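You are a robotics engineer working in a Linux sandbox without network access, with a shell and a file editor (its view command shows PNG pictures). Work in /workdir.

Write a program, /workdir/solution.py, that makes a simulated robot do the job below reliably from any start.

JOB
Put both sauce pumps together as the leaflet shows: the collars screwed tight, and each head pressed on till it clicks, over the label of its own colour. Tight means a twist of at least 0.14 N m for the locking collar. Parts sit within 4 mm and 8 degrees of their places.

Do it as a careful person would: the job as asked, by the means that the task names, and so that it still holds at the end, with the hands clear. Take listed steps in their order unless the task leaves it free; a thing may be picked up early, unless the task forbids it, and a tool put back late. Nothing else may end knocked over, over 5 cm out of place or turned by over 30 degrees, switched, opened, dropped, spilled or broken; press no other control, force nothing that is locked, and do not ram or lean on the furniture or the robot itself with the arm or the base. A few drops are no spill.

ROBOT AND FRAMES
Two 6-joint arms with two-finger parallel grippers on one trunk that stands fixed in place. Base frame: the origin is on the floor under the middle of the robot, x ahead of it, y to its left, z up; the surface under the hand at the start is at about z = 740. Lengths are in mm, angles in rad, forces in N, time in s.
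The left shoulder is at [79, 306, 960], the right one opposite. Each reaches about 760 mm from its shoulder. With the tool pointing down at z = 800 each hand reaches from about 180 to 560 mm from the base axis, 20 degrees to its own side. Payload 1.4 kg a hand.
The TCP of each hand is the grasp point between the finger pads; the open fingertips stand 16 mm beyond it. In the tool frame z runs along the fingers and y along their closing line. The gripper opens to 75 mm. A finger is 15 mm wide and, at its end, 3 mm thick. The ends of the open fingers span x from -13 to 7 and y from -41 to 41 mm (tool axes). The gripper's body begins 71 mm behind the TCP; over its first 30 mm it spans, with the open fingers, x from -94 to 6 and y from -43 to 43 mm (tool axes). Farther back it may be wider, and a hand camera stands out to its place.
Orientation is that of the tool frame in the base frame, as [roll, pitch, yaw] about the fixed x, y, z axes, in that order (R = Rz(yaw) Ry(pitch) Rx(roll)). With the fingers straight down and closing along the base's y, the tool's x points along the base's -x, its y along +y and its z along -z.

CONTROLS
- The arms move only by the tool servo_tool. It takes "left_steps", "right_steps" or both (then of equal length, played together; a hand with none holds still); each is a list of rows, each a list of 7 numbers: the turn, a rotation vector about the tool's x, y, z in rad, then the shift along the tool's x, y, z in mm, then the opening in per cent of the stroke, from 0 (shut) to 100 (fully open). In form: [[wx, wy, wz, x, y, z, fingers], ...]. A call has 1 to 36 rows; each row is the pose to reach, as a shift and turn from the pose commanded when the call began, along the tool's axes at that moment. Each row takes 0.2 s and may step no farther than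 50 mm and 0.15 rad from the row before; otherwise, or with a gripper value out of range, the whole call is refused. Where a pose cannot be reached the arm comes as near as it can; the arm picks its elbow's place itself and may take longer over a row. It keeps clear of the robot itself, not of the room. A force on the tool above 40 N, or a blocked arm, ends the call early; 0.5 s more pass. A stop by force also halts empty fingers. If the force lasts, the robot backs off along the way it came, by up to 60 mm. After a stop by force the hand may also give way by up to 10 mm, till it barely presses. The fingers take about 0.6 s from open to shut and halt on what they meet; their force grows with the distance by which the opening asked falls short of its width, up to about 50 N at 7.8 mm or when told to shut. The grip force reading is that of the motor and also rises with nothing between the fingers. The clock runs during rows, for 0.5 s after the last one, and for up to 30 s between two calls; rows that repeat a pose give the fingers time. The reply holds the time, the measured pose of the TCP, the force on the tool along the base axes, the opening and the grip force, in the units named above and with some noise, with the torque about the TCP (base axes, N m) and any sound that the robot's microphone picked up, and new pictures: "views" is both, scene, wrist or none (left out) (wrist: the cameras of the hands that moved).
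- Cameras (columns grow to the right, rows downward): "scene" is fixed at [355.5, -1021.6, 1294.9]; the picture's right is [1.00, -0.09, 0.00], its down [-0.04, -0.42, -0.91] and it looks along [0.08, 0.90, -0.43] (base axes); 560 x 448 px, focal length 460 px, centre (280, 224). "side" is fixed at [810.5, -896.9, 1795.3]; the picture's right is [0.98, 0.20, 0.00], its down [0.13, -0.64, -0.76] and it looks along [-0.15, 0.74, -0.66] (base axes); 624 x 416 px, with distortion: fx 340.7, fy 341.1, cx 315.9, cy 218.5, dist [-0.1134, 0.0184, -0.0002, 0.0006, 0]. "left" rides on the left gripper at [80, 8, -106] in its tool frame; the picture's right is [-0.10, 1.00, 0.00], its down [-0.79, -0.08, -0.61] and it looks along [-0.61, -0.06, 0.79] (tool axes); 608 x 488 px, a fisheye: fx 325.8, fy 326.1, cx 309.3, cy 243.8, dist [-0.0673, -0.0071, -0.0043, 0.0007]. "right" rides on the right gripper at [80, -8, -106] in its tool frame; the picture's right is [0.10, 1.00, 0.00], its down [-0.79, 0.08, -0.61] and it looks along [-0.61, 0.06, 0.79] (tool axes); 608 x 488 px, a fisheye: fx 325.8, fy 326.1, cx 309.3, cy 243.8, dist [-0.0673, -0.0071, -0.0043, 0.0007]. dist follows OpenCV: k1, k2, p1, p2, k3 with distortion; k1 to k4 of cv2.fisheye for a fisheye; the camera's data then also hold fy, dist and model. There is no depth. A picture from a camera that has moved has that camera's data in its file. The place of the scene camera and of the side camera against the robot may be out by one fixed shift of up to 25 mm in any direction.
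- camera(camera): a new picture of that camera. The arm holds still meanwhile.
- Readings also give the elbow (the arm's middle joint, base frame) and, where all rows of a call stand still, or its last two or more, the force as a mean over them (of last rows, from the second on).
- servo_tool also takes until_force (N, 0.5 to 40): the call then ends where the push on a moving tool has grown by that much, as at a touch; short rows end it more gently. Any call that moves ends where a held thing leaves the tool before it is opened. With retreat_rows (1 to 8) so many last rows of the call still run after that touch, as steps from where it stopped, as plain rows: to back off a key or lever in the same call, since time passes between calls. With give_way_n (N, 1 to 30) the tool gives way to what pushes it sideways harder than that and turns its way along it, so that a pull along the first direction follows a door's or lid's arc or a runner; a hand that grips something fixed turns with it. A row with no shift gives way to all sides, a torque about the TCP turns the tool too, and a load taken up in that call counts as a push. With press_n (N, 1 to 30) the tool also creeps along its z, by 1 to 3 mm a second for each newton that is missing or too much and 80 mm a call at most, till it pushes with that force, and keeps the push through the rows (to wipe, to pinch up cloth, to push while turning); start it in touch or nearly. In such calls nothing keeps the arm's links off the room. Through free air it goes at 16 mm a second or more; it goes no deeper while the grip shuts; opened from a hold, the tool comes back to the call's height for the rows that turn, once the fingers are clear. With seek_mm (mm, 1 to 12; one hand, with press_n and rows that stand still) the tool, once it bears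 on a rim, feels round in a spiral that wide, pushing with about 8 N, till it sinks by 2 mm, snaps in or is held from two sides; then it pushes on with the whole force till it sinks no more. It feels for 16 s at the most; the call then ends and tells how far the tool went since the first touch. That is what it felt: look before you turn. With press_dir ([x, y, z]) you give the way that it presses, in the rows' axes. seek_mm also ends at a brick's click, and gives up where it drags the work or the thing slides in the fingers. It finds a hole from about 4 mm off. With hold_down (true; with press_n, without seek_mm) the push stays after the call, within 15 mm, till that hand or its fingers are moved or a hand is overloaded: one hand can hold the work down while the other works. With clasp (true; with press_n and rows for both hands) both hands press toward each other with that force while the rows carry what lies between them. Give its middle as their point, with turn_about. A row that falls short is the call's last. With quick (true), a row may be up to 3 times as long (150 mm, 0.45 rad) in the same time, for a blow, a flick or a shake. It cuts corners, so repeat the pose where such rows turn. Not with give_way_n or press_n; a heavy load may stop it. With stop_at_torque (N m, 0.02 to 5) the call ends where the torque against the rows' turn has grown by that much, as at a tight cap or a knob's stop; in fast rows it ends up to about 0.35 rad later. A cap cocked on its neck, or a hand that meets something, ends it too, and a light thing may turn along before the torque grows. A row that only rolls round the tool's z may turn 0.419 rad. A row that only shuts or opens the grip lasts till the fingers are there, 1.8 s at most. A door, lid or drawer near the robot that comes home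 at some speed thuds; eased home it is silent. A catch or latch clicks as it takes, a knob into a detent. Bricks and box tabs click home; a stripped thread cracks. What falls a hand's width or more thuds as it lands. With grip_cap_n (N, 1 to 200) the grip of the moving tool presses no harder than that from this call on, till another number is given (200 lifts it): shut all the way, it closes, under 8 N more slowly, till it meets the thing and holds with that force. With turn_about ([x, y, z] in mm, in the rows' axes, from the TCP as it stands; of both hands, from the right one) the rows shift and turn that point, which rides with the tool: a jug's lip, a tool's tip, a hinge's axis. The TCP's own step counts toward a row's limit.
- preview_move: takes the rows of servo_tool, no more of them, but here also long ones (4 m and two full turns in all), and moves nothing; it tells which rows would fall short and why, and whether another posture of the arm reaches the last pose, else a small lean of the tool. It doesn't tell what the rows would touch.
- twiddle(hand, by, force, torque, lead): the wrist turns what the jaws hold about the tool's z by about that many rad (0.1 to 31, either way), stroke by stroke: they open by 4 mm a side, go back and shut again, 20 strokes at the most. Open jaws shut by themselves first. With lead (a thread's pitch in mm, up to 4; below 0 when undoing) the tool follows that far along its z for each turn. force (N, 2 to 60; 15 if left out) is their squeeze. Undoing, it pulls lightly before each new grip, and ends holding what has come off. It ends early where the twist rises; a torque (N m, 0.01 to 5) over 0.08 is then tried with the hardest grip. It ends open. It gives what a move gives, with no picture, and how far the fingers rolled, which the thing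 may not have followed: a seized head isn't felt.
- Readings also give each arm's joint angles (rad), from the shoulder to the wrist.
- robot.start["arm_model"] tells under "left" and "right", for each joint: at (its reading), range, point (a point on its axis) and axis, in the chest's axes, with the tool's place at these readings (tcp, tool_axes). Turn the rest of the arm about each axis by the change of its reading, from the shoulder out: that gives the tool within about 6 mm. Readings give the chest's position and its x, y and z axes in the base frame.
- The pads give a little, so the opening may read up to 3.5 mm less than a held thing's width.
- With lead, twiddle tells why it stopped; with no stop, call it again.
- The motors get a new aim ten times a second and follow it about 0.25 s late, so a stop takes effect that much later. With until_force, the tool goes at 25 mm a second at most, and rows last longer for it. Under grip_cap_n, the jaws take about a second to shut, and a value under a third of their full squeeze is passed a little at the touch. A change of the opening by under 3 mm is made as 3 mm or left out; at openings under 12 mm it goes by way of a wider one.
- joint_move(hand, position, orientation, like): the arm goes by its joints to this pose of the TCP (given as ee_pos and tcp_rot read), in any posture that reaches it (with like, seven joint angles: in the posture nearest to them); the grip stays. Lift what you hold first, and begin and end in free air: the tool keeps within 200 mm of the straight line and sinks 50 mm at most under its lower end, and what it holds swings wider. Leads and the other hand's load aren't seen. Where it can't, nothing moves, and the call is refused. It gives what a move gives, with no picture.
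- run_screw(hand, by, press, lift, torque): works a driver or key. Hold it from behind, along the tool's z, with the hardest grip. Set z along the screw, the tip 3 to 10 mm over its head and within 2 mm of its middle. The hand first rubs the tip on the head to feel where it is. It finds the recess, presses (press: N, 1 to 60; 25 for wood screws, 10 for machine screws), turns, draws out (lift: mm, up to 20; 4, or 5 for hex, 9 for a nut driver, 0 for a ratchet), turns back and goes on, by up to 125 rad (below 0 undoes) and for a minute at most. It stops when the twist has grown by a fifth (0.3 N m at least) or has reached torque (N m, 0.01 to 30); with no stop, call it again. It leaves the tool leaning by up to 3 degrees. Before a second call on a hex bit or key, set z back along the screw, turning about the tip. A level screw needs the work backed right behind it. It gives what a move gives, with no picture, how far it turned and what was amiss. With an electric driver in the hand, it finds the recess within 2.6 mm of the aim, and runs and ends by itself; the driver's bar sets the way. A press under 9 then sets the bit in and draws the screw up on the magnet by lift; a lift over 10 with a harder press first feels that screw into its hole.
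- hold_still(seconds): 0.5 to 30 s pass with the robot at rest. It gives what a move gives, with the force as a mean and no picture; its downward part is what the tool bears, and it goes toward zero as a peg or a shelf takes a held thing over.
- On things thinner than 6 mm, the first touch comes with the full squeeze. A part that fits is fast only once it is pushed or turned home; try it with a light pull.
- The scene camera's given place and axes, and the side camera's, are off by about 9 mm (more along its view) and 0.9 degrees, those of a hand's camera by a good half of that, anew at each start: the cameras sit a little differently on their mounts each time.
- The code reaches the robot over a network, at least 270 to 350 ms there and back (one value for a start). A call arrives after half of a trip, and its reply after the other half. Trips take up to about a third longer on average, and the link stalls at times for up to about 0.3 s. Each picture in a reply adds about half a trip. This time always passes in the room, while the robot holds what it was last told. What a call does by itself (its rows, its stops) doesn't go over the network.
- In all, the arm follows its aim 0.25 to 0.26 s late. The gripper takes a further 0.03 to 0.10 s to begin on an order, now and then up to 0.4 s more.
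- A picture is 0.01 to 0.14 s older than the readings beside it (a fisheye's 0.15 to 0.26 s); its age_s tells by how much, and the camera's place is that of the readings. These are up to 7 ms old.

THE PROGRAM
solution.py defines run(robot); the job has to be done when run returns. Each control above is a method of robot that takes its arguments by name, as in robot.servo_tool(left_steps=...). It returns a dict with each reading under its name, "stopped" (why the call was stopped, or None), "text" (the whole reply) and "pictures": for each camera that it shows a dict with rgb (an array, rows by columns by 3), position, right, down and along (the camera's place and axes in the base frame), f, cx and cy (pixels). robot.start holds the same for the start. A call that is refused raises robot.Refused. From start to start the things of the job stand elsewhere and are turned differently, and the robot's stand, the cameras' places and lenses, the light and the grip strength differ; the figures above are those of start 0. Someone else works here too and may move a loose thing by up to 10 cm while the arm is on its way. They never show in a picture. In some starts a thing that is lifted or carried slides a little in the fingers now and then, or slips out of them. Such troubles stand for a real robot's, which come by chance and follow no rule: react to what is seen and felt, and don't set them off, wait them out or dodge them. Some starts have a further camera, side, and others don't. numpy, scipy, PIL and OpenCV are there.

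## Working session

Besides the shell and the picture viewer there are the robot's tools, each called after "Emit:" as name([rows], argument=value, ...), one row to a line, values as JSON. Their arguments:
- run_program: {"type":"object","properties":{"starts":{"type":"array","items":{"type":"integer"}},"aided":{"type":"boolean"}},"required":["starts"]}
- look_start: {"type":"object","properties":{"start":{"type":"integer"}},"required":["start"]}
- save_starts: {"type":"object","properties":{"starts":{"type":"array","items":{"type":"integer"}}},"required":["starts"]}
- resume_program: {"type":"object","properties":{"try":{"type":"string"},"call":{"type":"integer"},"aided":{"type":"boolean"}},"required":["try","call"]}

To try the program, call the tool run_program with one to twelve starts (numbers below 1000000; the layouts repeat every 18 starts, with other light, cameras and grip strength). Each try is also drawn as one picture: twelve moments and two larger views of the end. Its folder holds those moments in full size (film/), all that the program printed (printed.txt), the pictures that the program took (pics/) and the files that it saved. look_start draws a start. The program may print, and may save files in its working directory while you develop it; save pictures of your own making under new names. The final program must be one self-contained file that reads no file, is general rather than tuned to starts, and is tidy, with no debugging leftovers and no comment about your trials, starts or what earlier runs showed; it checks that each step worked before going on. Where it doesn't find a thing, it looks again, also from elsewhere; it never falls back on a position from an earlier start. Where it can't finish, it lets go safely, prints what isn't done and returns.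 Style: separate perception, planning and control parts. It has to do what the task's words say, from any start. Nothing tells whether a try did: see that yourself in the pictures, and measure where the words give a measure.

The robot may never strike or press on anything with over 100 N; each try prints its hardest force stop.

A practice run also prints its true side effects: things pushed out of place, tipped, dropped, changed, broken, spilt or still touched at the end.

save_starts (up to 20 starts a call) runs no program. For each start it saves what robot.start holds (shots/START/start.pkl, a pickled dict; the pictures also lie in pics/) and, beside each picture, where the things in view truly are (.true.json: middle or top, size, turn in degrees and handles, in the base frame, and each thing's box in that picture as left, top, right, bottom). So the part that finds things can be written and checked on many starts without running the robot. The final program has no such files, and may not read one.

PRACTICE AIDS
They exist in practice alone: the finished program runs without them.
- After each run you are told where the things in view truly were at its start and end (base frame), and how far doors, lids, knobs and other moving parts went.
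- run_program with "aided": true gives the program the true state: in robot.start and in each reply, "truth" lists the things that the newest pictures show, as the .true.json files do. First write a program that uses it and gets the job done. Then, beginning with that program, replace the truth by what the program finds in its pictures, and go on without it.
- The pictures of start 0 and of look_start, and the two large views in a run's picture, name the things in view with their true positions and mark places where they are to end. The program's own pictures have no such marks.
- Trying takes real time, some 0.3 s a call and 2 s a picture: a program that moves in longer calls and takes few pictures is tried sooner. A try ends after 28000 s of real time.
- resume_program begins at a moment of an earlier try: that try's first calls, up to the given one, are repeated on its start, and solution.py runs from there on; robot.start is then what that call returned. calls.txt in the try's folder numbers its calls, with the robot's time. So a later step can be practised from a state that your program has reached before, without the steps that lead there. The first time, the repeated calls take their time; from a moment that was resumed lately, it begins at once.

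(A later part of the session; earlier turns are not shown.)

Emit:
run_program(starts=[18,19,20,21,22,23,24,25,26,27], aided=false)

```text
start 18: the program ran to its end; ended at 2343 s after 867 calls; force stops 0; side effects: none; picture: runs/043_start18/film.png
truly, at the start (base frame, mm): sauce pump stand middle [361.0, -27.0, 765.0], turned -18.0 degrees; sauce jar middle [498.0, 384.0, 796.0], turned -98.0 degrees; jar lid middle [350.0, 403.0, 754.0], turned -98.0 degrees; pump barrel middle [502.0, 300.0, 799.0], turned -98.0 degrees; pump spring middle [453.0, 233.0, 774.0], turned -98.0 degrees; pump piston middle [408.0, 313.0, 788.0], turned -98.0 degrees; sauce jar middle [506.0, -378.0, 796.0], turned 88.0 degrees; jar lid middle [336.0, -351.0, 754.0], turned 16.0 degrees; pump barrel middle [299.0, -495.0, 795.0], turned 175.0 degrees; pump spring middle [463.0, -240.0, 774.0], turned -90.0 degrees; pump piston middle [408.0, -313.0, 788.0], turned -90.0 degrees; locking collar middle [364.0, 250.0, 752.0], turned -8.0 degrees; yellow pump head middle [384.0, -502.0, 754.0], turned 60.0 degrees; locking collar middle [373.0, -245.0, 752.0], turned 0.0 degrees; red pump head middle [295.0, 310.0, 758.0], turned -98.0 degrees; right sauce pump tray middle [403.0, -325.0, 749.0], turned -90.0 degrees
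truly, at the end (base frame, mm): sauce pump stand middle [361.0, -27.0, 765.0], turned -18.0 degrees; sauce jar middle [311.0, -11.0, 798.0], turned 160.0 degrees; jar lid middle [311.0, -11.0, 855.0], turned 158.0 degrees; pump barrel middle [311.0, -11.0, 834.0], turned -111.0 degrees; pump piston middle [311.0, -12.0, 889.0], turned -156.0 degrees; sauce jar middle [410.0, -43.0, 798.0], turned 160.0 degrees; jar lid middle [410.0, -43.0, 855.0], turned 158.0 degrees; pump barrel middle [410.0, -43.0, 834.0], turned -111.0 degrees; pump piston middle [410.0, -44.0, 889.0], turned -50.0 degrees; locking collar middle [311.0, -11.0, 885.0], turned -111.0 degrees; yellow pump head middle [304.0, -33.0, 935.0], turned -18.0 degrees; locking collar middle [410.0, -43.0, 885.0], turned -23.0 degrees; red pump head middle [403.0, -65.0, 935.0], turned -18.0 degrees; right sauce pump tray middle [403.0, -325.0, 749.0], turned -90.0 degrees; left sauce pump tray middle [405.0, 326.0, 749.0], turned -98.0 degrees; red staff t-shirt middle [438.0, -637.0, 784.0], its own corners (two of the hem, then the upper outer ends) [[429.0, -543.0, 744.0], [457.0, -647.0, 742.0], [308.0, -556.0, 752.0], [497.0, -567.0, 741.0]], the middle of its top edge [405.0, -748.0, 745.0], 12% lying open
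Done: fitting the yellow pump's jar
Done: fitting the red pump's jar
Done: fitting the yellow pump's lid
Done: fitting the red pump's lid
Done: fitting the yellow pump's barrel
Done: fitting the red pump's barrel
Done: fitting the yellow pump's spring
Done: fitting the red pump's spring
Done: fitting the yellow pump's piston
Done: fitting the red pump's piston
Done: fitting the yellow pump's collar
Done: screwing the yellow pump's collar tight
Done: fitting the red pump's collar
Done: screwing the red pump's collar tight
Done: fitting the yellow pump's head
Done: fitting the red pump's head
Both pumps are together.

start 19: the program ran to its end; ended at 2469 s after 914 calls; force stops 1, the hardest at 40 N; side effects: none; picture: runs/043_start19/film.png
truly, at the start (base frame, mm): sauce pump stand middle [428.0, 91.0, 765.0], turned -24.0 degrees; sauce jar middle [564.0, 483.0, 796.0], turned -93.0 degrees; jar lid middle [414.0, 490.0, 754.0], turned -93.0 degrees; pump barrel middle [575.0, 400.0, 799.0], turned -93.0 degrees; pump spring middle [531.0, 329.0, 774.0], turned -93.0 degrees; pump piston middle [480.0, 405.0, 788.0], turned -93.0 degrees; sauce jar middle [532.0, -351.0, 796.0], turned -93.0 degrees; jar lid middle [382.0, -344.0, 754.0], turned -93.0 degrees; pump barrel middle [517.0, -266.0, 799.0], turned -170.0 degrees; pump spring middle [514.0, -195.0, 774.0], turned -93.0 degrees; pump piston middle [456.0, -265.0, 788.0], turned -93.0 degrees; locking collar middle [441.0, 338.0, 752.0], turned -3.0 degrees; yellow pump head middle [423.0, -419.0, 754.0], turned 137.0 degrees; locking collar middle [424.0, -195.0, 752.0], turned -3.0 degrees; red pump head middle [367.0, 392.0, 758.0], turned -93.0 degrees; right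 sauce pump tray middle [450.0, -277.0, 749.0], turned -93.0 degrees
truly, at the end (base frame, mm): sauce pump stand middle [429.0, 91.0, 765.0], turned -24.0 degrees; sauce jar middle [382.0, 113.0, 798.0], turned 155.0 degrees; jar lid middle [382.0, 113.0, 855.0], turned 153.0 degrees; pump barrel middle [382.0, 113.0, 834.0], turned -117.0 degrees; pump piston middle [382.0, 112.0, 889.0], turned -134.0 degrees; sauce jar middle [476.0, 70.0, 798.0], turned -26.0 degrees; jar lid middle [476.0, 70.0, 855.0], turned -27.0 degrees; pump barrel middle [477.0, 70.0, 834.0], turned -116.0 degrees; pump piston middle [477.0, 69.0, 889.0], turned -44.0 degrees; locking collar middle [382.0, 113.0, 885.0], turned -91.0 degrees; yellow pump head middle [372.0, 92.0, 935.0], turned -24.0 degrees; locking collar middle [477.0, 70.0, 885.0], turned -15.0 degrees; red pump head middle [468.0, 49.0, 935.0], turned -25.0 degrees; left sauce pump tray middle [475.0, 417.0, 749.0], turned -93.0 degrees; right sauce pump tray middle [450.0, -277.0, 749.0], turned -93.0 degrees; red staff t-shirt middle [488.0, -587.0, 784.0], its own corners (two of the hem, then the upper outer ends) [[479.0, -493.0, 744.0], [507.0, -597.0, 742.0], [358.0, -506.0, 752.0], [547.0, -517.0, 741.0]], the middle of its top edge [455.0, -698.0, 745.0], 12% lying open
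Done: fitting the yellow pump's jar
Snag: the right arm stopped: stopped in row 4 (right hand): the force on the tool passed its limit at 40 N (the readings are from after the stop); the commanded pose is now the measured one
Done: fitting the red pump's jar
Done: fitting the yellow pump's lid
Done: fitting the red pump's lid
Done: fitting the yellow pump's barrel
Done: fitting the red pump's barrel
Done: fitting the yellow pump's spring
Done: fitting the red pump's spring
Done: fitting the yellow pump's piston
Done: fitting the red pump's piston
Done: fitting the yellow pump's collar
Done: screwing the yellow pump's collar tight
Done: fitting the red pump's collar
Done: screwing the red pump's collar tight
Done: fitting the yellow pump's head
Done: fitting the red pump's head
Both pumps are together.

start 20: the program ran to its end; ended at 2545 s after 932 calls; force stops 0; side effects: none; picture: runs/043_start20/film.png
truly, at the start (base frame, mm): sauce pump stand middle [482.0, 136.0, 765.0], turned 41.0 degrees; sauce jar middle [535.0, 492.0, 796.0], turned -87.0 degrees; jar lid middle [385.0, 484.0, 754.0], turned -87.0 degrees; pump barrel middle [554.0, 411.0, 799.0], turned -87.0 degrees; pump spring middle [517.0, 336.0, 774.0], turned -87.0 degrees; pump piston middle [459.0, 406.0, 788.0], turned -87.0 degrees; sauce jar middle [516.0, -297.0, 796.0], turned 89.0 degrees; jar lid middle [428.0, -391.0, 750.0], turned -92.0 degrees; pump barrel middle [376.0, -312.0, 799.0], turned -113.0 degrees; pump spring middle [528.0, -144.0, 774.0], turned -91.0 degrees; pump piston middle [471.0, -216.0, 788.0], turned -91.0 degrees; locking collar middle [427.0, 336.0, 752.0], turned 3.0 degrees; yellow pump head middle [358.0, -214.0, 758.0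], turned 32.0 degrees; locking collar middle [438.0, -147.0, 752.0], turned -1.0 degrees; red pump head middle [348.0, 382.0, 758.0], turned -87.0 degrees; right sauce pump tray middle [466.0, -227.0, 749.0], turned -91.0 degrees
truly, at the end (base frame, mm): sauce pump stand middle [482.0, 136.0, 765.0], turned 41.0 degrees; sauce jar middle [522.0, 170.0, 798.0], turned -141.0 degrees; jar lid middle [522.0, 170.0, 855.0], turned -143.0 degrees; pump barrel middle [522.0, 169.0, 834.0], turned -142.0 degrees; pump piston middle [522.0, 168.0, 889.0], turned -127.0 degrees; sauce jar middle [444.0, 101.0, 798.0], turned -141.0 degrees; jar lid middle [444.0, 102.0, 855.0], turned 38.0 degrees; pump barrel middle [445.0, 101.0, 834.0], turned -52.0 degrees; pump spring middle [445.0, 102.0, 815.0], turned -59.0 degrees; pump piston middle [445.0, 101.0, 889.0], turned -83.0 degrees; locking collar middle [522.0, 169.0, 885.0], turned -83.0 degrees; yellow pump head middle [460.0, 85.0, 935.0], turned 42.0 degrees; locking collar middle [445.0, 101.0, 885.0], turned 36.0 degrees; red pump head middle [537.0, 151.0, 935.0], turned 41.0 degrees; left sauce pump tray middle [453.0, 418.0, 749.0], turned -87.0 degrees; red staff t-shirt middle [488.0, -537.0, 784.0], its own corners (two of the hem, then the upper outer ends) [[479.0, -443.0, 744.0], [507.0, -547.0, 742.0], [358.0, -456.0, 752.0], [547.0, -467.0, 741.0]], the middle of its top edge [455.0, -648.0, 745.0], 12% lying open
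Done: fitting the yellow pump's jar
Done: fitting the red pump's jar
Done: fitting the yellow pump's lid
Done: fitting the red pump's lid
Done: fitting the yellow pump's barrel
Done: fitting the red pump's barrel
Done: fitting the yellow pump's spring
Done: fitting the red pump's spring
Done: fitting the yellow pump's piston
Done: fitting the red pump's piston
Done: fitting the yellow pump's collar
Done: screwing the yellow pump's collar tight
Done: fitting the red pump's collar
Done: screwing the red pump's collar tight
Done: fitting the yellow pump's head
Done: fitting the red pump's head
Both pumps are together.

start 21: the program ran to its end; ended at 2560 s after 944 calls; force stops 0; side effects: none; picture: runs/043_start21/film.png
truly, at the start (base frame, mm): sauce pump stand middle [473.0, 201.0, 765.0], turned -114.0 degrees; sauce jar middle [566.0, 638.0, 796.0], turned -95.0 degrees; jar lid middle [416.0, 651.0, 754.0], turned -95.0 degrees; pump barrel middle [574.0, 555.0, 799.0], turned -95.0 degrees; pump spring middle [528.0, 486.0, 774.0], turned -95.0 degrees; pump piston middle [479.0, 564.0, 788.0], turned -95.0 degrees; sauce jar middle [544.0, -171.0, 796.0], turned -122.0 degrees; jar lid middle [424.0, -188.0, 754.0], turned 68.0 degrees; pump barrel middle [489.0, -294.0, 795.0], turned -146.0 degrees; pump spring middle [513.0, -40.0, 774.0], turned -90.0 degrees; pump piston middle [458.0, -113.0, 788.0], turned -90.0 degrees; locking collar middle [439.0, 499.0, 752.0], turned -5.0 degrees; yellow pump head middle [340.0, -66.0, 758.0], turned 129.0 degrees; locking collar middle [423.0, -45.0, 752.0], turned 0.0 degrees; red pump head middle [366.0, 555.0, 758.0], turned -95.0 degrees; red staff t-shirt middle [488.0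, -437.0, 784.0], its own corners (two of the hem, then the upper outer ends) [[479.0, -343.0, 744.0], [507.0, -447.0, 742.0], [358.0, -356.0, 752.0], [547.0, -367.0, 741.0]], the middle of its top edge [455.0, -548.0, 745.0], 12% lying open
truly, at the end (base frame, mm): sauce pump stand middle [474.0, 201.0, 765.0], turned -114.0 degrees; sauce jar middle [495.0, 249.0, 798.0], turned -116.0 degrees; jar lid middle [495.0, 249.0, 855.0], turned -117.0 degrees; pump barrel middle [495.0, 249.0, 834.0], turned -116.0 degrees; pump piston middle [495.0, 249.0, 889.0], turned -137.0 degrees; sauce jar middle [452.0, 154.0, 798.0], turned -116.0 degrees; jar lid middle [452.0, 154.0, 855.0], turned 63.0 degrees; pump barrel middle [452.0, 155.0, 834.0], turned -116.0 degrees; pump piston middle [453.0, 155.0, 889.0], turned -70.0 degrees; locking collar middle [495.0, 249.0, 885.0], turned -61.0 degrees; yellow pump head middle [475.0, 258.0, 935.0], turned -113.0 degrees; locking collar middle [452.0, 155.0, 885.0], turned 47.0 degrees; red pump head middle [432.0, 164.0, 935.0], turned -113.0 degrees; red staff t-shirt middle [488.0, -437.0, 784.0], its own corners (two of the hem, then the upper outer ends) [[479.0, -343.0, 744.0], [507.0, -447.0, 742.0], [358.0, -356.0, 752.0], [547.0, -367.0, 741.0]], the middle of its top edge [455.0, -548.0, 745.0], 12% lying open; left sauce pump tray middle [475.0, 576.0, 749.0], turned -95.0 degrees; right sauce pump tray middle [453.0, -125.0, 749.0], turned -90.0 degrees
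Done: fitting the yellow pump's jar
Snag: the jar is not in its mouth
Done: fitting the red pump's jar
Done: fitting the yellow pump's lid
Done: fitting the red pump's lid
Done: fitting the yellow pump's barrel
Done: fitting the red pump's barrel
Done: fitting the yellow pump's spring
Done: fitting the red pump's spring
Done: fitting the yellow pump's piston
Done: fitting the red pump's piston
Done: fitting the yellow pump's collar
Done: screwing the yellow pump's collar tight
Snag: the collar is not in its mouth
Done: fitting the red pump's collar
Done: screwing the red pump's collar tight
Done: fitting the yellow pump's head
Done: fitting the red pump's head
Both pumps are together.

start 22: the program ran to its end; ended at 2397 s after 885 calls; force stops 0; side effects: none; picture: runs/043_start22/film.png
truly, at the start (base frame, mm): sauce pump stand middle [352.0, 39.0, 765.0], turned 137.0 degrees; sauce jar middle [487.0, 442.0, 796.0], turned -91.0 degrees; jar lid middle [337.0, 445.0, 754.0], turned -91.0 degrees; pump barrel middle [500.0, 360.0, 799.0], turned -91.0 degrees; pump spring middle [459.0, 288.0, 774.0], turned -91.0 degrees; pump piston middle [405.0, 362.0, 788.0], turned -91.0 degrees; sauce jar middle [455.0, -343.0, 796.0], turned 98.0 degrees; jar lid middle [338.0, -345.0, 754.0], turned -90.0 degrees; pump barrel middle [503.0, -263.0, 799.0], turned -90.0 degrees; pump spring middle [463.0, -190.0, 774.0], turned -90.0 degrees; pump piston middle [408.0, -263.0, 788.0], turned -90.0 degrees; locking collar middle [369.0, 294.0, 752.0], turned -1.0 degrees; yellow pump head middle [287.0, -442.0, 754.0], turned -85.0 degrees; locking collar middle [373.0, -195.0, 752.0], turned 0.0 degrees; red pump head middle [293.0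, 346.0, 758.0], turned -91.0 degrees; left sauce pump tray middle [401.0, 374.0, 749.0], turned -91.0 degrees
truly, at the end (base frame, mm): sauce pump stand middle [353.0, 40.0, 765.0], turned 137.0 degrees; sauce jar middle [315.0, 75.0, 798.0], turned 135.0 degrees; jar lid middle [315.0, 75.0, 855.0], turned 134.0 degrees; pump barrel middle [314.0, 75.0, 834.0], turned -136.0 degrees; pump piston middle [314.0, 75.0, 889.0], turned -151.0 degrees; sauce jar middle [391.0, 4.0, 798.0], turned 135.0 degrees; jar lid middle [391.0, 4.0, 855.0], turned -47.0 degrees; pump barrel middle [390.0, 4.0, 834.0], turned -47.0 degrees; pump piston middle [390.0, 5.0, 889.0], turned -62.0 degrees; locking collar middle [314.0, 75.0, 885.0], turned -106.0 degrees; yellow pump head middle [406.0, 21.0, 935.0], turned 137.0 degrees; locking collar middle [390.0, 4.0, 885.0], turned -17.0 degrees; red pump head middle [329.0, 91.0, 935.0], turned 137.0 degrees; left sauce pump tray middle [401.0, 374.0, 749.0], turned -91.0 degrees; right sauce pump tray middle [403.0, -274.0, 749.0], turned -90.0 degrees; red staff t-shirt middle [438.0, -587.0, 784.0], its own corners (two of the hem, then the upper outer ends) [[429.0, -493.0, 744.0], [457.0, -597.0, 742.0], [308.0, -506.0, 752.0], [497.0, -517.0, 741.0]], the middle of its top edge [405.0, -698.0, 745.0], 12% lying open
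Done: fitting the yellow pump's jar
Done: fitting the red pump's jar
Done: fitting the yellow pump's lid
Done: fitting the red pump's lid
Done: fitting the yellow pump's barrel
Done: fitting the red pump's barrel
Done: fitting the yellow pump's spring
Done: fitting the red pump's spring
Done: fitting the yellow pump's piston
Done: fitting the red pump's piston
Done: fitting the yellow pump's collar
Done: screwing the yellow pump's collar tight
Done: fitting the red pump's collar
Done: screwing the red pump's collar tight
Done: fitting the yellow pump's head
Done: fitting the red pump's head
Both pumps are together.

start 23: the program ran to its end; ended at 2481 s after 956 calls; force stops 0; side effects: none; picture: runs/043_start23/film.png
truly, at the start (base frame, mm): sauce pump stand middle [430.0, 150.0, 765.0], turned -30.0 degrees; sauce jar middle [496.0, 529.0, 796.0], turned -84.0 degrees; jar lid middle [347.0, 514.0, 754.0], turned -84.0 degrees; pump barrel middle [519.0, 449.0, 799.0], turned -84.0 degrees; pump spring middle [487.0, 372.0, 774.0], turned -84.0 degrees; pump piston middle [425.0, 440.0, 788.0], turned -84.0 degrees; sauce jar middle [453.0, -303.0, 796.0], turned 43.0 degrees; jar lid middle [320.0, -294.0, 754.0], turned -93.0 degrees; pump barrel middle [489.0, -220.0, 799.0], turned -93.0 degrees; pump spring middle [453.0, -145.0, 774.0], turned -93.0 degrees; pump piston middle [394.0, -215.0, 788.0], turned -93.0 degrees; locking collar middle [397.0, 368.0, 752.0], turned 6.0 degrees; yellow pump head middle [325.0, -226.0, 758.0], turned -102.0 degrees; locking collar middle [363.0, -146.0, 752.0], turned -3.0 degrees; red pump head middle [315.0, 411.0, 758.0], turned -84.0 degrees; right sauce pump tray middle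 [389.0, -227.0, 749.0], turned -93.0 degrees
truly, at the end (base frame, mm): sauce pump stand middle [430.0, 150.0, 765.0], turned -30.0 degrees; sauce jar middle [385.0, 176.0, 798.0], turned -32.0 degrees; jar lid middle [385.0, 176.0, 855.0], turned -34.0 degrees; pump barrel middle [385.0, 177.0, 834.0], turned -123.0 degrees; pump piston middle [385.0, 177.0, 889.0], turned -138.0 degrees; sauce jar middle [475.0, 124.0, 798.0], turned 148.0 degrees; jar lid middle [475.0, 124.0, 855.0], turned 146.0 degrees; pump barrel middle [475.0, 124.0, 834.0], turned -33.0 degrees; locking collar middle [385.0, 177.0, 885.0], turned -70.0 degrees; yellow pump head middle [374.0, 157.0, 935.0], turned -30.0 degrees; locking collar middle [475.0, 124.0, 885.0], turned 27.0 degrees; red pump head middle [464.0, 104.0, 935.0], turned -30.0 degrees; left sauce pump tray middle [418.0, 451.0, 749.0], turned -84.0 degrees; red staff t-shirt middle [438.0, -537.0, 784.0], its own corners (two of the hem, then the upper outer ends) [[429.0, -443.0, 744.0], [457.0, -547.0, 742.0], [308.0, -456.0, 752.0], [497.0, -467.0, 741.0]], the middle of its top edge [405.0, -648.0, 745.0], 12% lying open; right sauce pump tray middle [388.0, -227.0, 749.0], turned -93.0 degrees
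Done: fitting the yellow pump's jar
Done: fitting the red pump's jar
Done: fitting the yellow pump's lid
Done: fitting the red pump's lid
Done: fitting the yellow pump's barrel
Done: fitting the red pump's barrel
Done: fitting the yellow pump's spring
Done: fitting the red pump's spring
Done: fitting the yellow pump's piston
Done: fitting the red pump's piston
Done: fitting the yellow pump's collar
Done: screwing the yellow pump's collar tight
Done: fitting the red pump's collar
Done: screwing the red pump's collar tight
Done: fitting the yellow pump's head
Done: fitting the red pump's head
Both pumps are together.

start 24: the program ran to its end; ended at 2462 s after 932 calls; force stops 0; side effects: none; picture: runs/043_start24/film.png
truly, at the start (base frame, mm): sauce pump stand middle [319.0, 22.0, 765.0], turned -129.0 degrees; sauce jar middle [429.0, 442.0, 796.0], turned -84.0 degrees; jar lid middle [280.0, 427.0, 754.0], turned -84.0 degrees; pump barrel middle [452.0, 361.0, 799.0], turned -84.0 degrees; pump spring middle [420.0, 285.0, 774.0], turned -84.0 degrees; pump piston middle [358.0, 352.0, 788.0], turned -84.0 degrees; sauce jar middle [448.0, -346.0, 796.0], turned -86.0 degrees; jar lid middle [298.0, -356.0, 754.0], turned -86.0 degrees; pump barrel middle [408.0, -258.0, 799.0], turned 107.0 degrees; pump spring middle [413.0, -193.0, 774.0], turned -86.0 degrees; pump piston middle [363.0, -270.0, 788.0], turned -86.0 degrees; locking collar middle [330.0, 281.0, 752.0], turned 6.0 degrees; yellow pump head middle [247.0, -266.0, 758.0], turned -45.0 degrees; locking collar middle [324.0, -204.0, 752.0], turned 4.0 degrees; red pump head middle [248.0, 323.0, 758.0], turned -84.0 degrees; left sauce pump tray middle [352.0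, 363.0, 749.0], turned -84.0 degrees
truly, at the end (base frame, mm): sauce pump stand middle [320.0, 22.0, 765.0], turned -129.0 degrees; sauce jar middle [352.0, 63.0, 798.0], turned -130.0 degrees; jar lid middle [352.0, 63.0, 855.0], turned -132.0 degrees; pump barrel middle [351.0, 62.0, 834.0], turned -131.0 degrees; pump piston middle [351.0, 62.0, 889.0], turned -131.0 degrees; sauce jar middle [287.0, -19.0, 798.0], turned -130.0 degrees; jar lid middle [287.0, -19.0, 855.0], turned -132.0 degrees; pump barrel middle [288.0, -19.0, 834.0], turned 139.0 degrees; pump piston middle [288.0, -19.0, 889.0], turned -38.0 degrees; locking collar middle [351.0, 62.0, 885.0], turned -99.0 degrees; yellow pump head middle [333.0, 76.0, 935.0], turned -129.0 degrees; locking collar middle [288.0, -19.0, 885.0], turned -10.0 degrees; red pump head middle [271.0, -5.0, 935.0], turned -129.0 degrees; left sauce pump tray middle [352.0, 363.0, 749.0], turned -84.0 degrees; right sauce pump tray middle [359.0, -282.0, 749.0], turned -86.0 degrees; red staff t-shirt middle [388.0, -587.0, 784.0], its own corners (two of the hem, then the upper outer ends) [[379.0, -493.0, 744.0], [407.0, -597.0, 742.0], [258.0, -506.0, 752.0], [447.0, -517.0, 741.0]], the middle of its top edge [355.0, -698.0, 745.0], 12% lying open
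Snag: a part slipped out of the left hand
Done: fitting the yellow pump's jar
Done: fitting the red pump's jar
Done: fitting the yellow pump's lid
Done: fitting the red pump's lid
Done: fitting the yellow pump's barrel
Done: fitting the red pump's barrel
Done: fitting the yellow pump's spring
Done: fitting the red pump's spring
Done: fitting the yellow pump's piston
Done: fitting the red pump's piston
Done: fitting the yellow pump's collar
Done: screwing the yellow pump's collar tight
Done: fitting the red pump's collar
Done: screwing the red pump's collar tight
Done: fitting the yellow pump's head
Done: fitting the red pump's head
Both pumps are together.

start 25: the program ran to its end; ended at 4159 s after 1187 calls; force stops 0; side effects: none; picture: runs/043_start25/film.png
truly, at the start (base frame, mm): sauce pump stand middle [298.0, 181.0, 765.0], turned 157.0 degrees; sauce jar middle [434.0, 619.0, 796.0], turned -91.0 degrees; jar lid middle [284.0, 621.0, 754.0], turned -91.0 degrees; pump barrel middle [448.0, 537.0, 799.0], turned -91.0 degrees; pump spring middle [407.0, 464.0, 774.0], turned -91.0 degrees; pump piston middle [353.0, 538.0, 788.0], turned -91.0 degrees; sauce jar middle [438.0, -195.0, 796.0], turned -90.0 degrees; jar lid middle [322.0, -208.0, 754.0], turned 67.0 degrees; pump barrel middle [415.0, -282.0, 795.0], turned -46.0 degrees; pump spring middle [413.0, -40.0, 774.0], turned -90.0 degrees; pump piston middle [358.0, -113.0, 788.0], turned -90.0 degrees; locking collar middle [317.0, 470.0, 752.0], turned -1.0 degrees; yellow pump head middle [258.0, -103.0, 758.0], turned 149.0 degrees; locking collar middle [323.0, -45.0, 752.0], turned 0.0 degrees; red pump head middle [240.0, 521.0, 758.0], turned -91.0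 degrees; left sauce pump tray middle [348.0, 550.0, 749.0], turned -91.0 degrees
truly, at the end (base frame, mm): sauce pump stand middle [298.0, 181.0, 765.0], turned 157.0 degrees; sauce jar middle [249.0, 202.0, 798.0], turned -23.0 degrees; jar lid middle [249.0, 202.0, 855.0], turned -24.0 degrees; pump barrel middle [247.0, 202.0, 834.0], turned 156.0 degrees; pump spring middle [247.0, 202.0, 815.0], turned -168.0 degrees; pump piston middle [247.0, 202.0, 889.0], turned -171.0 degrees; sauce jar middle [345.0, 160.0, 798.0], turned -24.0 degrees; jar lid middle [345.0, 160.0, 855.0], turned 154.0 degrees; pump barrel middle [345.0, 159.0, 834.0], turned -26.0 degrees; pump spring middle [346.0, 160.0, 815.0], turned -69.0 degrees; pump piston middle [345.0, 159.0, 889.0], turned -57.0 degrees; locking collar middle [247.0, 202.0, 891.0], turned -97.0 degrees; yellow pump head middle [258.0, -103.0, 758.0], turned 149.0 degrees; locking collar middle [345.0, 159.0, 885.0], turned 37.0 degrees; red pump head middle [240.0, 521.0, 758.0], turned -91.0 degrees; red staff t-shirt middle [388.0, -437.0, 784.0], its own corners (two of the hem, then the upper outer ends) [[379.0, -343.0, 744.0], [407.0, -447.0, 742.0], [258.0, -356.0, 752.0], [447.0, -367.0, 741.0]], the middle of its top edge [355.0, -548.0, 745.0], 12% lying open
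Done: fitting the yellow pump's jar
Done: fitting the red pump's jar
Done: fitting the yellow pump's lid
Done: fitting the red pump's lid
Done: fitting the yellow pump's barrel
Done: fitting the red pump's barrel
Done: fitting the yellow pump's spring
Done: fitting the red pump's spring
Done: fitting the yellow pump's piston
Done: fitting the red pump's piston
Done: fitting the yellow pump's collar
Done: screwing the yellow pump's collar tight
Snag: the collar does not sit right
Snag: the collar was not found
Snag: the collar was not found
Snag: the collar was not found
Snag: the collar was not found
Snag: the collar was not found
Snag: the collar was not found
Snag: no grip stands the collar up
Giving up: 8 attempts were in vain
Not done: fitting the red pump's collar; screwing the red pump's collar tight; fitting the yellow pump's head; fitting the red pump's head

start 26: the program ran to its end; ended at 2468 s after 906 calls; force stops 0; side effects: none; picture: runs/043_start26/film.png
truly, at the start (base frame, mm): sauce pump stand middle [386.0, 75.0, 765.0], turned -178.0 degrees; sauce jar middle [433.0, 430.0, 796.0], turned -78.0 degrees; jar lid middle [287.0, 398.0, 754.0], turned -78.0 degrees; pump barrel middle [465.0, 353.0, 799.0], turned -78.0 degrees; pump spring middle [442.0, 274.0, 774.0], turned -78.0 degrees; pump piston middle [373.0, 333.0, 788.0], turned -78.0 degrees; sauce jar middle [438.0, -345.0, 796.0], turned -90.0 degrees; jar lid middle [288.0, -345.0, 754.0], turned -90.0 degrees; pump barrel middle [398.0, -436.0, 795.0], turned 79.0 degrees; pump spring middle [413.0, -190.0, 774.0], turned -90.0 degrees; pump piston middle [358.0, -263.0, 788.0], turned -90.0 degrees; locking collar middle [353.0, 259.0, 752.0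], turned 12.0 degrees; yellow pump head middle [246.0, -245.0, 758.0], turned -90.0 degrees; locking collar middle [323.0, -195.0, 752.0], turned 0.0 degrees; red pump head middle [267.0, 292.0, 758.0], turned -78.0 degrees; right sauce pump tray middle [353.0, -275.0, 749.0], turned -90.0 degrees
truly, at the end (base frame, mm): sauce pump stand middle [386.0, 75.0, 765.0], turned -178.0 degrees; sauce jar middle [438.0, 78.0, 798.0], turned -180.0 degrees; jar lid middle [438.0, 78.0, 855.0], turned 178.0 degrees; pump barrel middle [437.0, 78.0, 834.0], turned -91.0 degrees; pump spring middle [436.0, 78.0, 815.0], turned -110.0 degrees; pump piston middle [437.0, 79.0, 889.0], turned -121.0 degrees; sauce jar middle [334.0, 75.0, 798.0], turned 0.0 degrees; jar lid middle [334.0, 75.0, 855.0], turned -2.0 degrees; pump barrel middle [335.0, 75.0, 834.0], turned 179.0 degrees; pump spring middle [334.0, 75.0, 815.0], turned -72.0 degrees; pump piston middle [335.0, 75.0, 889.0], turned -60.0 degrees; locking collar middle [437.0, 78.0, 885.0], turned 27.0 degrees; yellow pump head middle [436.0, 101.0, 935.0], turned -178.0 degrees; locking collar middle [335.0, 75.0, 885.0], turned -37.0 degrees; red pump head middle [334.0, 98.0, 935.0], turned -178.0 degrees; left sauce pump tray middle [365.0, 344.0, 749.0], turned -78.0 degrees
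Done: fitting the yellow pump's jar
Done: fitting the red pump's jar
Done: fitting the yellow pump's lid
Done: fitting the red pump's lid
Done: fitting the yellow pump's barrel
Done: fitting the red pump's barrel
Done: fitting the yellow pump's spring
Done: fitting the red pump's spring
Done: fitting the yellow pump's piston
Done: fitting the red pump's piston
Done: fitting the yellow pump's collar
Done: screwing the yellow pump's collar tight
Done: fitting the red pump's collar
Done: screwing the red pump's collar tight
Done: fitting the yellow pump's head
Done: fitting the red pump's head
Both pumps are together.

start 27: the program ran to its end; ended at 2594 s after 952 calls; force stops 0; side effects: none; picture: runs/043_start27/film.png
truly, at the start (base frame, mm): sauce pump stand middle [375.0, 181.0, 765.0], turned 78.0 degrees; sauce jar middle [582.0, 602.0, 796.0], turned -92.0 degrees; jar lid middle [432.0, 608.0, 754.0], turned -92.0 degrees; pump barrel middle [593.0, 519.0, 799.0], turned -92.0 degrees; pump spring middle [550.0, 448.0, 774.0], turned -92.0 degrees; pump piston middle [498.0, 523.0, 788.0], turned -92.0 degrees; sauce jar middle [538.0, -245.0, 796.0], turned -90.0 degrees; jar lid middle [418.0, -247.0, 754.0], turned 113.0 degrees; pump barrel middle [534.0, -343.0, 795.0], turned -72.0 degrees; pump spring middle [513.0, -90.0, 774.0], turned -90.0 degrees; pump piston middle [458.0, -163.0, 788.0], turned -90.0 degrees; locking collar middle [460.0, 457.0, 752.0], turned -2.0 degrees; yellow pump head middle [352.0, -161.0, 758.0], turned -101.0 degrees; locking collar middle [423.0, -95.0, 752.0], turned 0.0 degrees; red pump head middle [385.0, 510.0, 758.0], turned -92.0 degrees; red staff t-shirt middle [488.0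, -487.0, 784.0], its own corners (two of the hem, then the upper outer ends) [[479.0, -393.0, 744.0], [507.0, -497.0, 742.0], [358.0, -406.0, 752.0], [547.0, -417.0, 741.0]], the middle of its top edge [455.0, -598.0, 745.0], 12% lying open
truly, at the end (base frame, mm): sauce pump stand middle [375.0, 181.0, 765.0], turned 78.0 degrees; sauce jar middle [385.0, 232.0, 798.0], turned -103.0 degrees; jar lid middle [385.0, 232.0, 855.0], turned -105.0 degrees; pump barrel middle [385.0, 230.0, 834.0], turned -104.0 degrees; pump piston middle [385.0, 230.0, 889.0], turned -137.0 degrees; sauce jar middle [365.0, 130.0, 798.0], turned -103.0 degrees; jar lid middle [365.0, 130.0, 855.0], turned -105.0 degrees; pump barrel middle [364.0, 129.0, 834.0], turned -15.0 degrees; pump spring middle [364.0, 129.0, 815.0], turned -98.0 degrees; pump piston middle [364.0, 129.0, 889.0], turned -61.0 degrees; locking collar middle [385.0, 230.0, 885.0], turned -76.0 degrees; yellow pump head middle [386.0, 125.0, 935.0], turned 79.0 degrees; locking collar middle [364.0, 129.0, 885.0], turned 28.0 degrees; red pump head middle [407.0, 226.0, 935.0], turned 78.0 degrees; red staff t-shirt middle [488.0, -487.0, 784.0], its own corners (two of the hem, then the upper outer ends) [[479.0, -393.0, 744.0], [507.0, -497.0, 742.0], [358.0, -406.0, 752.0], [547.0, -417.0, 741.0]], the middle of its top edge [455.0, -598.0, 745.0], 12% lying open; left sauce pump tray middle [492.0, 535.0, 749.0], turned -92.0 degrees
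Done: fitting the yellow pump's jar
Done: fitting the red pump's jar
Done: fitting the yellow pump's lid
Snag: a part slipped out of the left hand
Done: fitting the red pump's lid
Done: fitting the yellow pump's barrel
Done: fitting the red pump's barrel
Done: fitting the yellow pump's spring
Done: fitting the red pump's spring
Done: fitting the yellow pump's piston
Done: fitting the red pump's piston
Done: fitting the yellow pump's collar
Done: screwing the yellow pump's collar tight
Done: fitting the red pump's collar
Done: screwing the red pump's collar tight
Done: fitting the yellow pump's head
Done: fitting the red pump's head
Both pumps are together.
```

View /workdir/runs/043_start25/film.png

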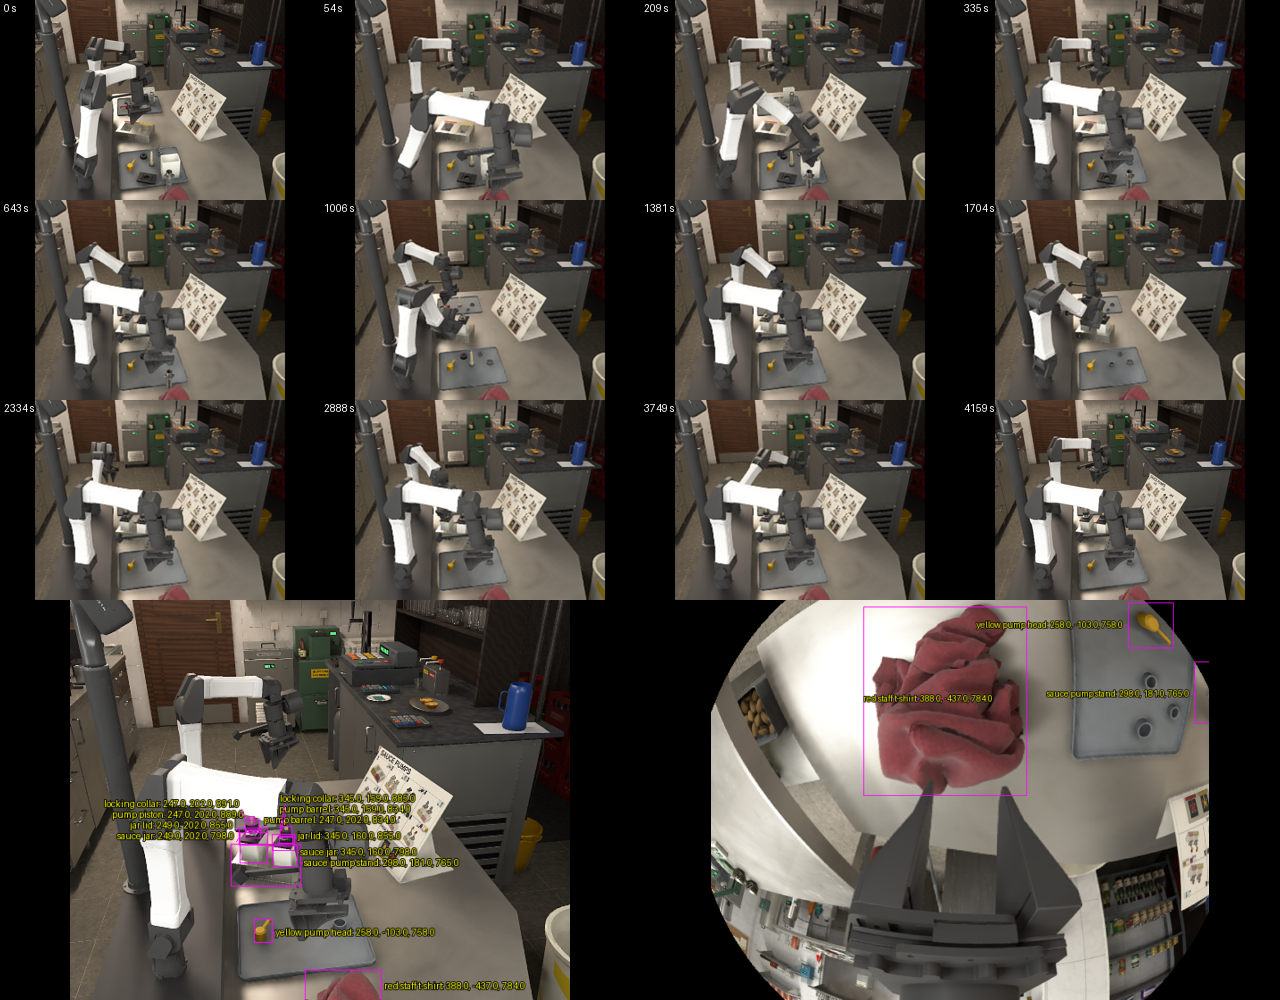

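```bash
cd /workdir; cp solution.py dev/solution_043.py; rm -rf dev/src_043; cp -r src dev/src_043; ls runs/043_start25 | head; cat runs/043_start25/printed.txt | head -30; wc -l runs/043_start25/calls.txt; sed -n 1,3p runs/043_start25/calls.txt | cut -c1-300; ls runs/043_start25/pics | wc -l;  ls runs/043_start25/pics | tail -3; cat dev/x_harness.py
```

```text
calls.txt
film
film.png
pics
printed.txt
solution.py
Done: fitting the yellow pump's jar
Done: fitting the red pump's jar
Done: fitting the yellow pump's lid
Done: fitting the red pump's lid
Done: fitting the yellow pump's barrel
Done: fitting the red pump's barrel
Done: fitting the yellow pump's spring
Done: fitting the red pump's spring
Done: fitting the yellow pump's piston
Done: fitting the red pump's piston
Done: fitting the yellow pump's collar
Done: screwing the yellow pump's collar tight
Snag: the collar does not sit right
Snag: the collar was not found
Snag: the collar was not found
Snag: the collar was not found
Snag: the collar was not found
Snag: the collar was not found
Snag: the collar was not found
Snag: no grip stands the collar up
Giving up: 8 attempts were in vain
Not done: fitting the red pump's collar; screwing the red pump's collar tight; fitting the yellow pump's head; fitting the red pump's head
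1187 runs/043_start25/calls.txt
1 4.2 s servo_tool
2 7.8 s servo_tool
3 9.8 s servo_tool
920
994_right.png
997_left.json
997_left.png

def _doubt_between(self, thing, other, point):
    rates = (about(point) @ (self._rates(thing) - self._rates(other)))[:3]
    return rates @ self.covariance @ rates.T
Scene.doubt_between=_doubt_between

# ---------------- dev harness ----------------
import re, sys, resource, pickle, io, os, time, traceback, glob, builtins
np.set_printoptions(precision=2,suppress=True,linewidth=200)
ALLK={k.name:k for k in (STAND,*TRAYS.values(),JAR,LID,BARREL,SPRING,PISTON,COLLAR,*HEADS.values())}
class Proxy:
    def __init__(s,robot,n=0): s.robot=robot;s.n=n;s.start=robot.start;s.Refused=robot.Refused;s.last=None;s.truth=[]
    def __getattr__(s,name):
        f=getattr(s.robot,name)
        def g(**k):
            try: r=f(**k)
            except s.Refused as e:
                log('REFUSED',name,e);raise
            s.n+=1;s.last=r if 'time' in r else s.last
            extra=[l for l in r['text'].split('\n') if not l.startswith(('time','left_','right_','chest','camera','picture','head pan'))and l.strip() and 'joints allow' not in l]
            extra=[l for l in extra if not l.startswith('stops so far')]
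            if name!='camera' and (r['stopped'] or extra): log('   !',name,r['stopped'],extra,r['left_grip_width'],r['right_grip_width'])
            if 'truth' in r and r.get('pictures'): s.truth=r['truth']['things'] if isinstance(r['truth'],dict) else r['truth']
            return r
        return g
T0=(time.time(),time.process_time());PX=[None];LOGF=[None];JOB=[None]
def log(*a):
    if LOGF[0] is None: LOGF[0]=open('log.txt','w')
    builtins.print('%4d'%(PX[0].n if PX[0] else 0),*[round(x,2) if isinstance(x,float) else x for x in a],file=LOGF[0],flush=True)
def print(*a):
    log('>>>',*a)
    if a[0]=='Snag:':
        tb=traceback.extract_tb(a[1].__traceback__);log('    at',' > '.join(f.name for f in tb if f.name not in('g','persist')))
        log('    truth',all_truth());checkpoint(JOB[0],'snag')
    if a[0]!='Done:': builtins.print(PX[0].n,*a)
class Pk(pickle.Pickler):
    def persistent_id(s,o):
        if isinstance(o,Proxy): return ('robot',0)
        if isinstance(o,Kind): return ('kind',o.name)
        if isinstance(o,type) and globals().get(o.__name__) is o and o.__module__==Scene.__module__: return ('cls',o.__name__)
class Upk(pickle.Unpickler):
    def persistent_load(s,p): return PX[0] if p[0]=='robot' else ALLK[p[1]] if p[0]=='kind' else globals()[p[1]]
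def checkpoint(job,tag):
    for a in job.scene.arms.values(): a.lens.channels=None
    views,job.eyes.first_views=job.eyes.first_views,[]
    with open(f'ck_{PX[0].n}.pkl','wb') as f: Pk(f).dump(job)
    job.eyes.first_views=views
    log('CHECKPOINT',tag,'rss',resource.getrusage(resource.RUSAGE_SELF).ru_maxrss//1024,'t',PX[0].last and PX[0].last.get('time'),'wall %.0f cpu %.0f'%(time.time()-T0[0],time.process_time()-T0[1]))
def restore(path):
    PX[0].n=int(path.split('_')[-1][:-4]);job=Upk(open(path,'rb')).load()
    for s in job.seats: s.fitting=FITTINGS[s.part.kind]
    return job
def wrapm(cls,name,after=None,before=None):
    f=getattr(cls,name)
    def g(self,*a,**k):
        if before: before(self,*a,**k)
        r=f(self,*a,**k)
        if after: after(self,r,*a,**k)
        return r
    setattr(cls,name,g)
LOOKS=[]
def keep_look(scene,v,focus=()):
    LOOKS.append(dict(n=PX[0].n,side=v.side,camera=v.camera,lens=(v.focal,v.centre,v.distortion),things=[(t.kind.name,t.pose,t in focus,t.lost,t.holder and t.holder.side) for t in scene.things],
        tools={s:(a.tool,a.stance.opening) for s,a in scene.arms.items()},truth=PX[0].truth))
def after_look(self,r,hand,*focus):
    v,F=r
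    log('  look',hand.side[0],' '.join('%s%s:%.2f/%d'%('*' if t in focus else '',t.kind.name.replace(' ','')[:7],f.quality,f.extent) for t,f in F.items() if t in focus or f.extent>20 and f.quality<.5 and 'tray' not in t.kind.name))
    keep_look(self.scene,v,focus)
wrapm(Eyes,'look',after_look)
def rel(seat):
    d=difference(seat.part.pose,seat.at(0));return 'off %s rot %s'%(d[:3].round(1),np.degrees(d[3:]).round(1))
def fmt(t): return '%s %s y%.0f t%.0f'%(t['name'].split()[-1][:3],np.array(t['centre']).round().astype(int),t.get('yaw',0),t.get('tilt',0))
def tru(part):
    c=[t for t in PX[0].truth if part.kind.name.split()[-1] in t['name'] and 'centre' in t]
    return fmt(min(c,key=lambda t:np.linalg.norm(t['centre']-part.middle))) if c else ''
def all_truth(): return ' '.join(fmt(t) for t in PX[0].truth if 'centre' in t)
def fz(hand): return 'F %s M %s'%(hand.wrench[:3].round(1),hand.wrench[3:].round(2))
def at_mouth(s): return (difference(s.part.pose,s.seat.at(0))[:3]-s.hand.arc(s.part.pose[:3,3])[:3]*s.seat.height)[:2]
wrapm(Fitter,'measure',lambda s,r,*a,**k:log(' measured',rel(s.seat),'q %.2f'%r,'sd',np.sqrt(np.diag(s.scene.doubt_between(s.part,s.seat.support,s.part.pose[:3,3]))).round(2),'st %.1f'%np.degrees(tilt_of(s.seat.support.pose)),'|',tru(s.part),tru(s.seat.support)))
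wrapm(Fitter,'take_aim',lambda s,r,*a,**k:log(' aimed',rel(s.seat),'at mouth',at_mouth(s)))
wrapm(Fitter,'call_watcher',lambda s,r:s.watcher or log('NO WATCHER'))
_jq=joint_quality
def joint_quality(fits,doubt=1.0):
    r=_jq(fits,doubt)
    if sys._getframe(1).f_code.co_name=='check_spring': LOOKS.extend(dict(n=-PX[0].n-k/10,dummy=1) for k in range(len(fits)));log(' spring shows',float(r),[round(f.extent) for f in fits],tru(cur().part))
    return r
def cur(): return JOB[0].steps[0]
wrapm(Hand,'dip',lambda s,r,*a:log(' dipped',rel(cur().seat),'at mouth',at_mouth(cur()),fz(s)))
def after_slide(s,r,target,pace=.4,force=None,point=None):
    if force is not None and JOB[0].steps and isinstance(cur(),Fitter): log(' lowered',force,rel(cur().seat),fz(s))
wrapm(Hand,'slide',after_slide)
wrapm(Handler,'grip',lambda s,r,part,hold,t:log(' gripped',s.worker.arm.stance.opening,PX[0].last[s.worker.side+'_grasp_force'],'place',part.place[:3,3].round(1),fz(s.worker)))
wrapm(Handler,'take',before=lambda s,part,leg,*a:log('TAKE',part.kind.name,leg.arm.side,'at',part.pose[:3,3].round(),'tilt %.0f pitch %.0f cost %.1f h %.0f'%(np.degrees(tilt_of(part.pose)),-np.degrees(np.arcsin(leg.grip[2,0])),leg.cost,leg.hold.height)))
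wrapm(Handler,'set_down',before=lambda s,spot:log('SET DOWN',spot[:3,3].round(),'tilt %.0f'%np.degrees(tilt_of(spot))),after=lambda s,r,spot:log('   now',all_truth()))
wrapm(Scene,'take_bearings',lambda s,f,v,t:log('   bearings %.2f/%d'%(f.quality,f.extent),(f.twist*[1,1,1,1e3,1e3,1e3]).round(1),'ASTRAY' if s.covariance[s.arms[v.side].slot,s.arms[v.side].slot][30,30]>1.5 else ''))
def log_loosen(s,t,c):
    if np.array_equal(c,t.slack()): log('   SHIFTED',t.kind.name)
    if np.array_equal(c,9*t.slack()): log('   SHIFTED FAR',t.kind.name)
wrapm(Scene,'loosen',before=log_loosen)
def logged(fn):
    def g(scene,plan,kind,*a):
        r=fn(scene,plan,kind,*a)
        log('  finds',fn.__name__[:5],kind.name,len(plan.views),'views',' '.join('%s/t%.0f:%.2f'%(apply(p,EZ*kind.height/2).round().astype(int),np.degrees(tilt_of(p)),q) for p,q in sorted(r,key=lambda e:-e[1])[:3]));return r
    return g
standing_places,toppled_places=logged(standing_places),logged(toppled_places)
wrapm(Job,'persist',before=lambda s,a:checkpoint(s,s.steps[0].name if s.steps else 'start'))
def start_harness(robot,ck=None):
    PX[0]=Proxy(robot)
    JOB[0]=restore(ck) if ck else Job(PX[0])
    return JOB[0]
def end_harness():
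    pickle.dump(LOOKS,open('looks.pkl','wb'))
TW=[]
wrapm(Screwer,'twist',lambda s,r:TW.append('%.2f'%r))
def after_turn(s,r): log(' stroke %.0f tight %s total %.0f idle %.2f z %.1f'%(np.degrees(r),s.tight,np.degrees(s.turned),np.median(s.idle_moments),s.seat.height),' '.join(TW),fz(s.hand));TW.clear()
wrapm(Screwer,'turn',after_turn)
wrapm(Screwer,'check',before=lambda s:log('SCREWED',s.hand.side,'pitch %.0f sweep %.0f'%(np.degrees(s.stroke.pitch),np.degrees(s.stroke.sweep)),rel(s.seat),tru(s.collar)))
def run_dev(robot,ck=None,recover=False):
    job=start_harness(robot,ck)
    try:
        try:
            if not job.seats: job.prepare()
            if recover:
                try: job.recover()
                except Snag as snag: print('Snag:',snag)
            job.work()
        except Snag as snag: print('Giving up:',snag)
        except Exception: log(traceback.format_exc());checkpoint(job,'crash');builtins.print(traceback.format_exc()[-600:])
        job.finish()
    except Exception: log(traceback.format_exc())
    checkpoint(job,'end');end_harness()
```

```bash
cd /workdir && ls runs/043_start25/pics/*.png | sed 's/.*\///' | sort -n | awk -F_ '$1>690 && $1<900' | tr '\n' ' '; awk '$1>700 && $1<860' runs/043_start25/calls.txt | awk '{printf "%s:%s ", $1,$2}'; cat runs/043_start25/pics/997_left.json
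```

```text
691_right.png 692_left.png 696_right.png 697_left.png 699_right.png 700_left.png 702_right.png 703_left.png 705_right.png 706_left.png 710_right.png 711_left.png 716_left.png 718_left.png 721_left.png 723_left.png 725_left.png 729_left.png 732_left.png 734_left.png 736_left.png 739_left.png 741_left.png 744_left.png 746_left.png 749_left.png 752_right.png 754_right.png 756_right.png 759_left.png 762_right.png 765_left.png 768_right.png 772_left.png 774_left.png 776_left.png 779_right.png 782_right.png 785_left.png 787_left.png 790_right.png 793_left.png 796_left.png 799_left.png 801_left.png 803_left.png 806_left.png 809_left.png 811_left.png 813_left.png 816_left.png 818_left.png 822_left.png 824_left.png 826_left.png 829_right.png 831_right.png 833_right.png 836_left.png 839_right.png 842_left.png 845_right.png 849_left.png 851_left.png 854_right.png 857_left.png 859_left.png 861_left.png 864_right.png 867_left.png 871_left.png 873_left.png 876_left.png 879_left.png 881_left.png 884_left.png 887_left.png 889_left.png 891_left.png 894_left.png 897_left.png 899_left.png 701:1949.7 702:1950.8 703:1964.9 704:1969.5 705:1970.6 706:1975.5 707:1981.4 708:1982.5 709:1989.0 710:1994.3 711:1995.4 712:2002.6 713:2003.6 714:2008.5 715:2009.6 716:2014.0 717:2022.4 718:2023.5 719:2032.9 720:2038.1 721:2039.1 722:2043.7 723:2050.9 724:2052.0 725:2060.7 726:2061.8 727:2069.4 728:2075.3 729:2076.4 730:2093.2 731:2098.3 732:2099.4 733:2106.8 734:2108.0 735:2117.7 736:2119.8 737:2120.9 738:2129.3 739:2130.4 740:2136.0 741:2137.0 742:2149.6 743:2157.4 744:2158.5 745:2167.6 746:2169.7 747:2170.8 748:2178.8 749:2179.8 750:2186.1 751:2187.2 752:2199.2 753:2201.8 754:2202.9 755:2206.7 756:2207.8 757:2216.7 758:2220.8 759:2221.9 760:2226.2 761:2227.3 762:2232.8 763:2233.9 764:2240.5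 765:2248.4 766:2249.5 767:2255.2 768:2256.3 769:2264.8 770:2265.8 771:2269.9 772:2276.5 773:2277.6 774:2285.0 775:2290.9 776:2292.0 777:2303.7 778:2308.4 779:2309.5 780:2314.5 781:2320.4 782:2321.5 783:2328.0 784:2334.2 785:2335.3 786:2340.2 787:2341.3 788:2345.7 789:2350.7 790:2351.8 791:2356.4 792:2363.3 793:2364.4 794:2373.3 795:2374.4 796:2382.6 797:2383.6 798:2388.9 799:2392.4 800:2393.5 801:2397.1 802:2405.4 803:2406.5 804:2419.5 805:2427.6 806:2432.7 807:2433.8 808:2441.2 809:2442.2 810:2452.0 811:2454.1 812:2455.1 813:2463.6 814:2464.6 815:2470.3 816:2471.3 817:2483.9 818:2491.6 819:2492.7 820:2501.9 821:2504.0 822:2505.0 823:2513.1 824:2514.2 825:2521.2 826:2522.3 827:2533.7 828:2535.1 829:2536.3 830:2544.9 831:2548.0 832:2549.1 833:2554.3 834:2555.4 835:2558.7 836:2559.8 837:2564.7 838:2565.8 839:2572.0 840:2580.1 841:2581.2 842:2587.8 843:2588.9 844:2593.0 845:2599.5 846:2600.7 847:2608.0 848:2615.9 849:2617.0 850:2625.0 851:2629.6 852:2630.7 853:2645.0 854:2646.1 855:2651.0 856:2657.9 857:2659.0 858:2665.9 859:2674.2 {"position": [11.7, 546.2, 987.6], "right": [-0.5377, 0.8317, -0.138], "down": [0.3886, 0.3898, 0.8349], "along": [0.7482, 0.3954, -0.5329], "f": 325.8, "cx": 309.3, "cy": 243.8, "fy": 326.1, "dist": [-0.0673, -0.0071, -0.0043, 0.0007], "model": "fisheye", "age_s": 0.176}
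```

```bash
cd /workdir && cat > dev/mos.py <<'E'
import sys,glob,cv2,numpy as np
run=sys.argv[1];ns=sys.argv[2].split(',');cols=int(sys.argv[3]) if len(sys.argv)>3 else 4;sc=float(sys.argv[4]) if len(sys.argv)>4 else 0.6
ims=[]
for n in ns:
    f=glob.glob(f'runs/{run}/pics/{int(n):03d}_*.png')[0];im=cv2.imread(f)
    im=cv2.resize(im,None,fx=sc,fy=sc,interpolation=cv2.INTER_AREA if sc<1 else cv2.INTER_CUBIC);cv2.putText(im,f.split('/')[-1][:-4],(5,18),0,0.55,(0,255,0),2);ims.append(im)
while len(ims)%cols: ims.append(0*ims[0])
cv2.imwrite('v/a.jpg',np.vstack([np.hstack(ims[i:i+cols]) for i in range(0,len(ims),cols)]),[1,88])
E
python dev/mos.py 043_start25 691,692,696,697,699,700,702,703,705,706,710,711 4 0.7
```

```text
(no output)
```

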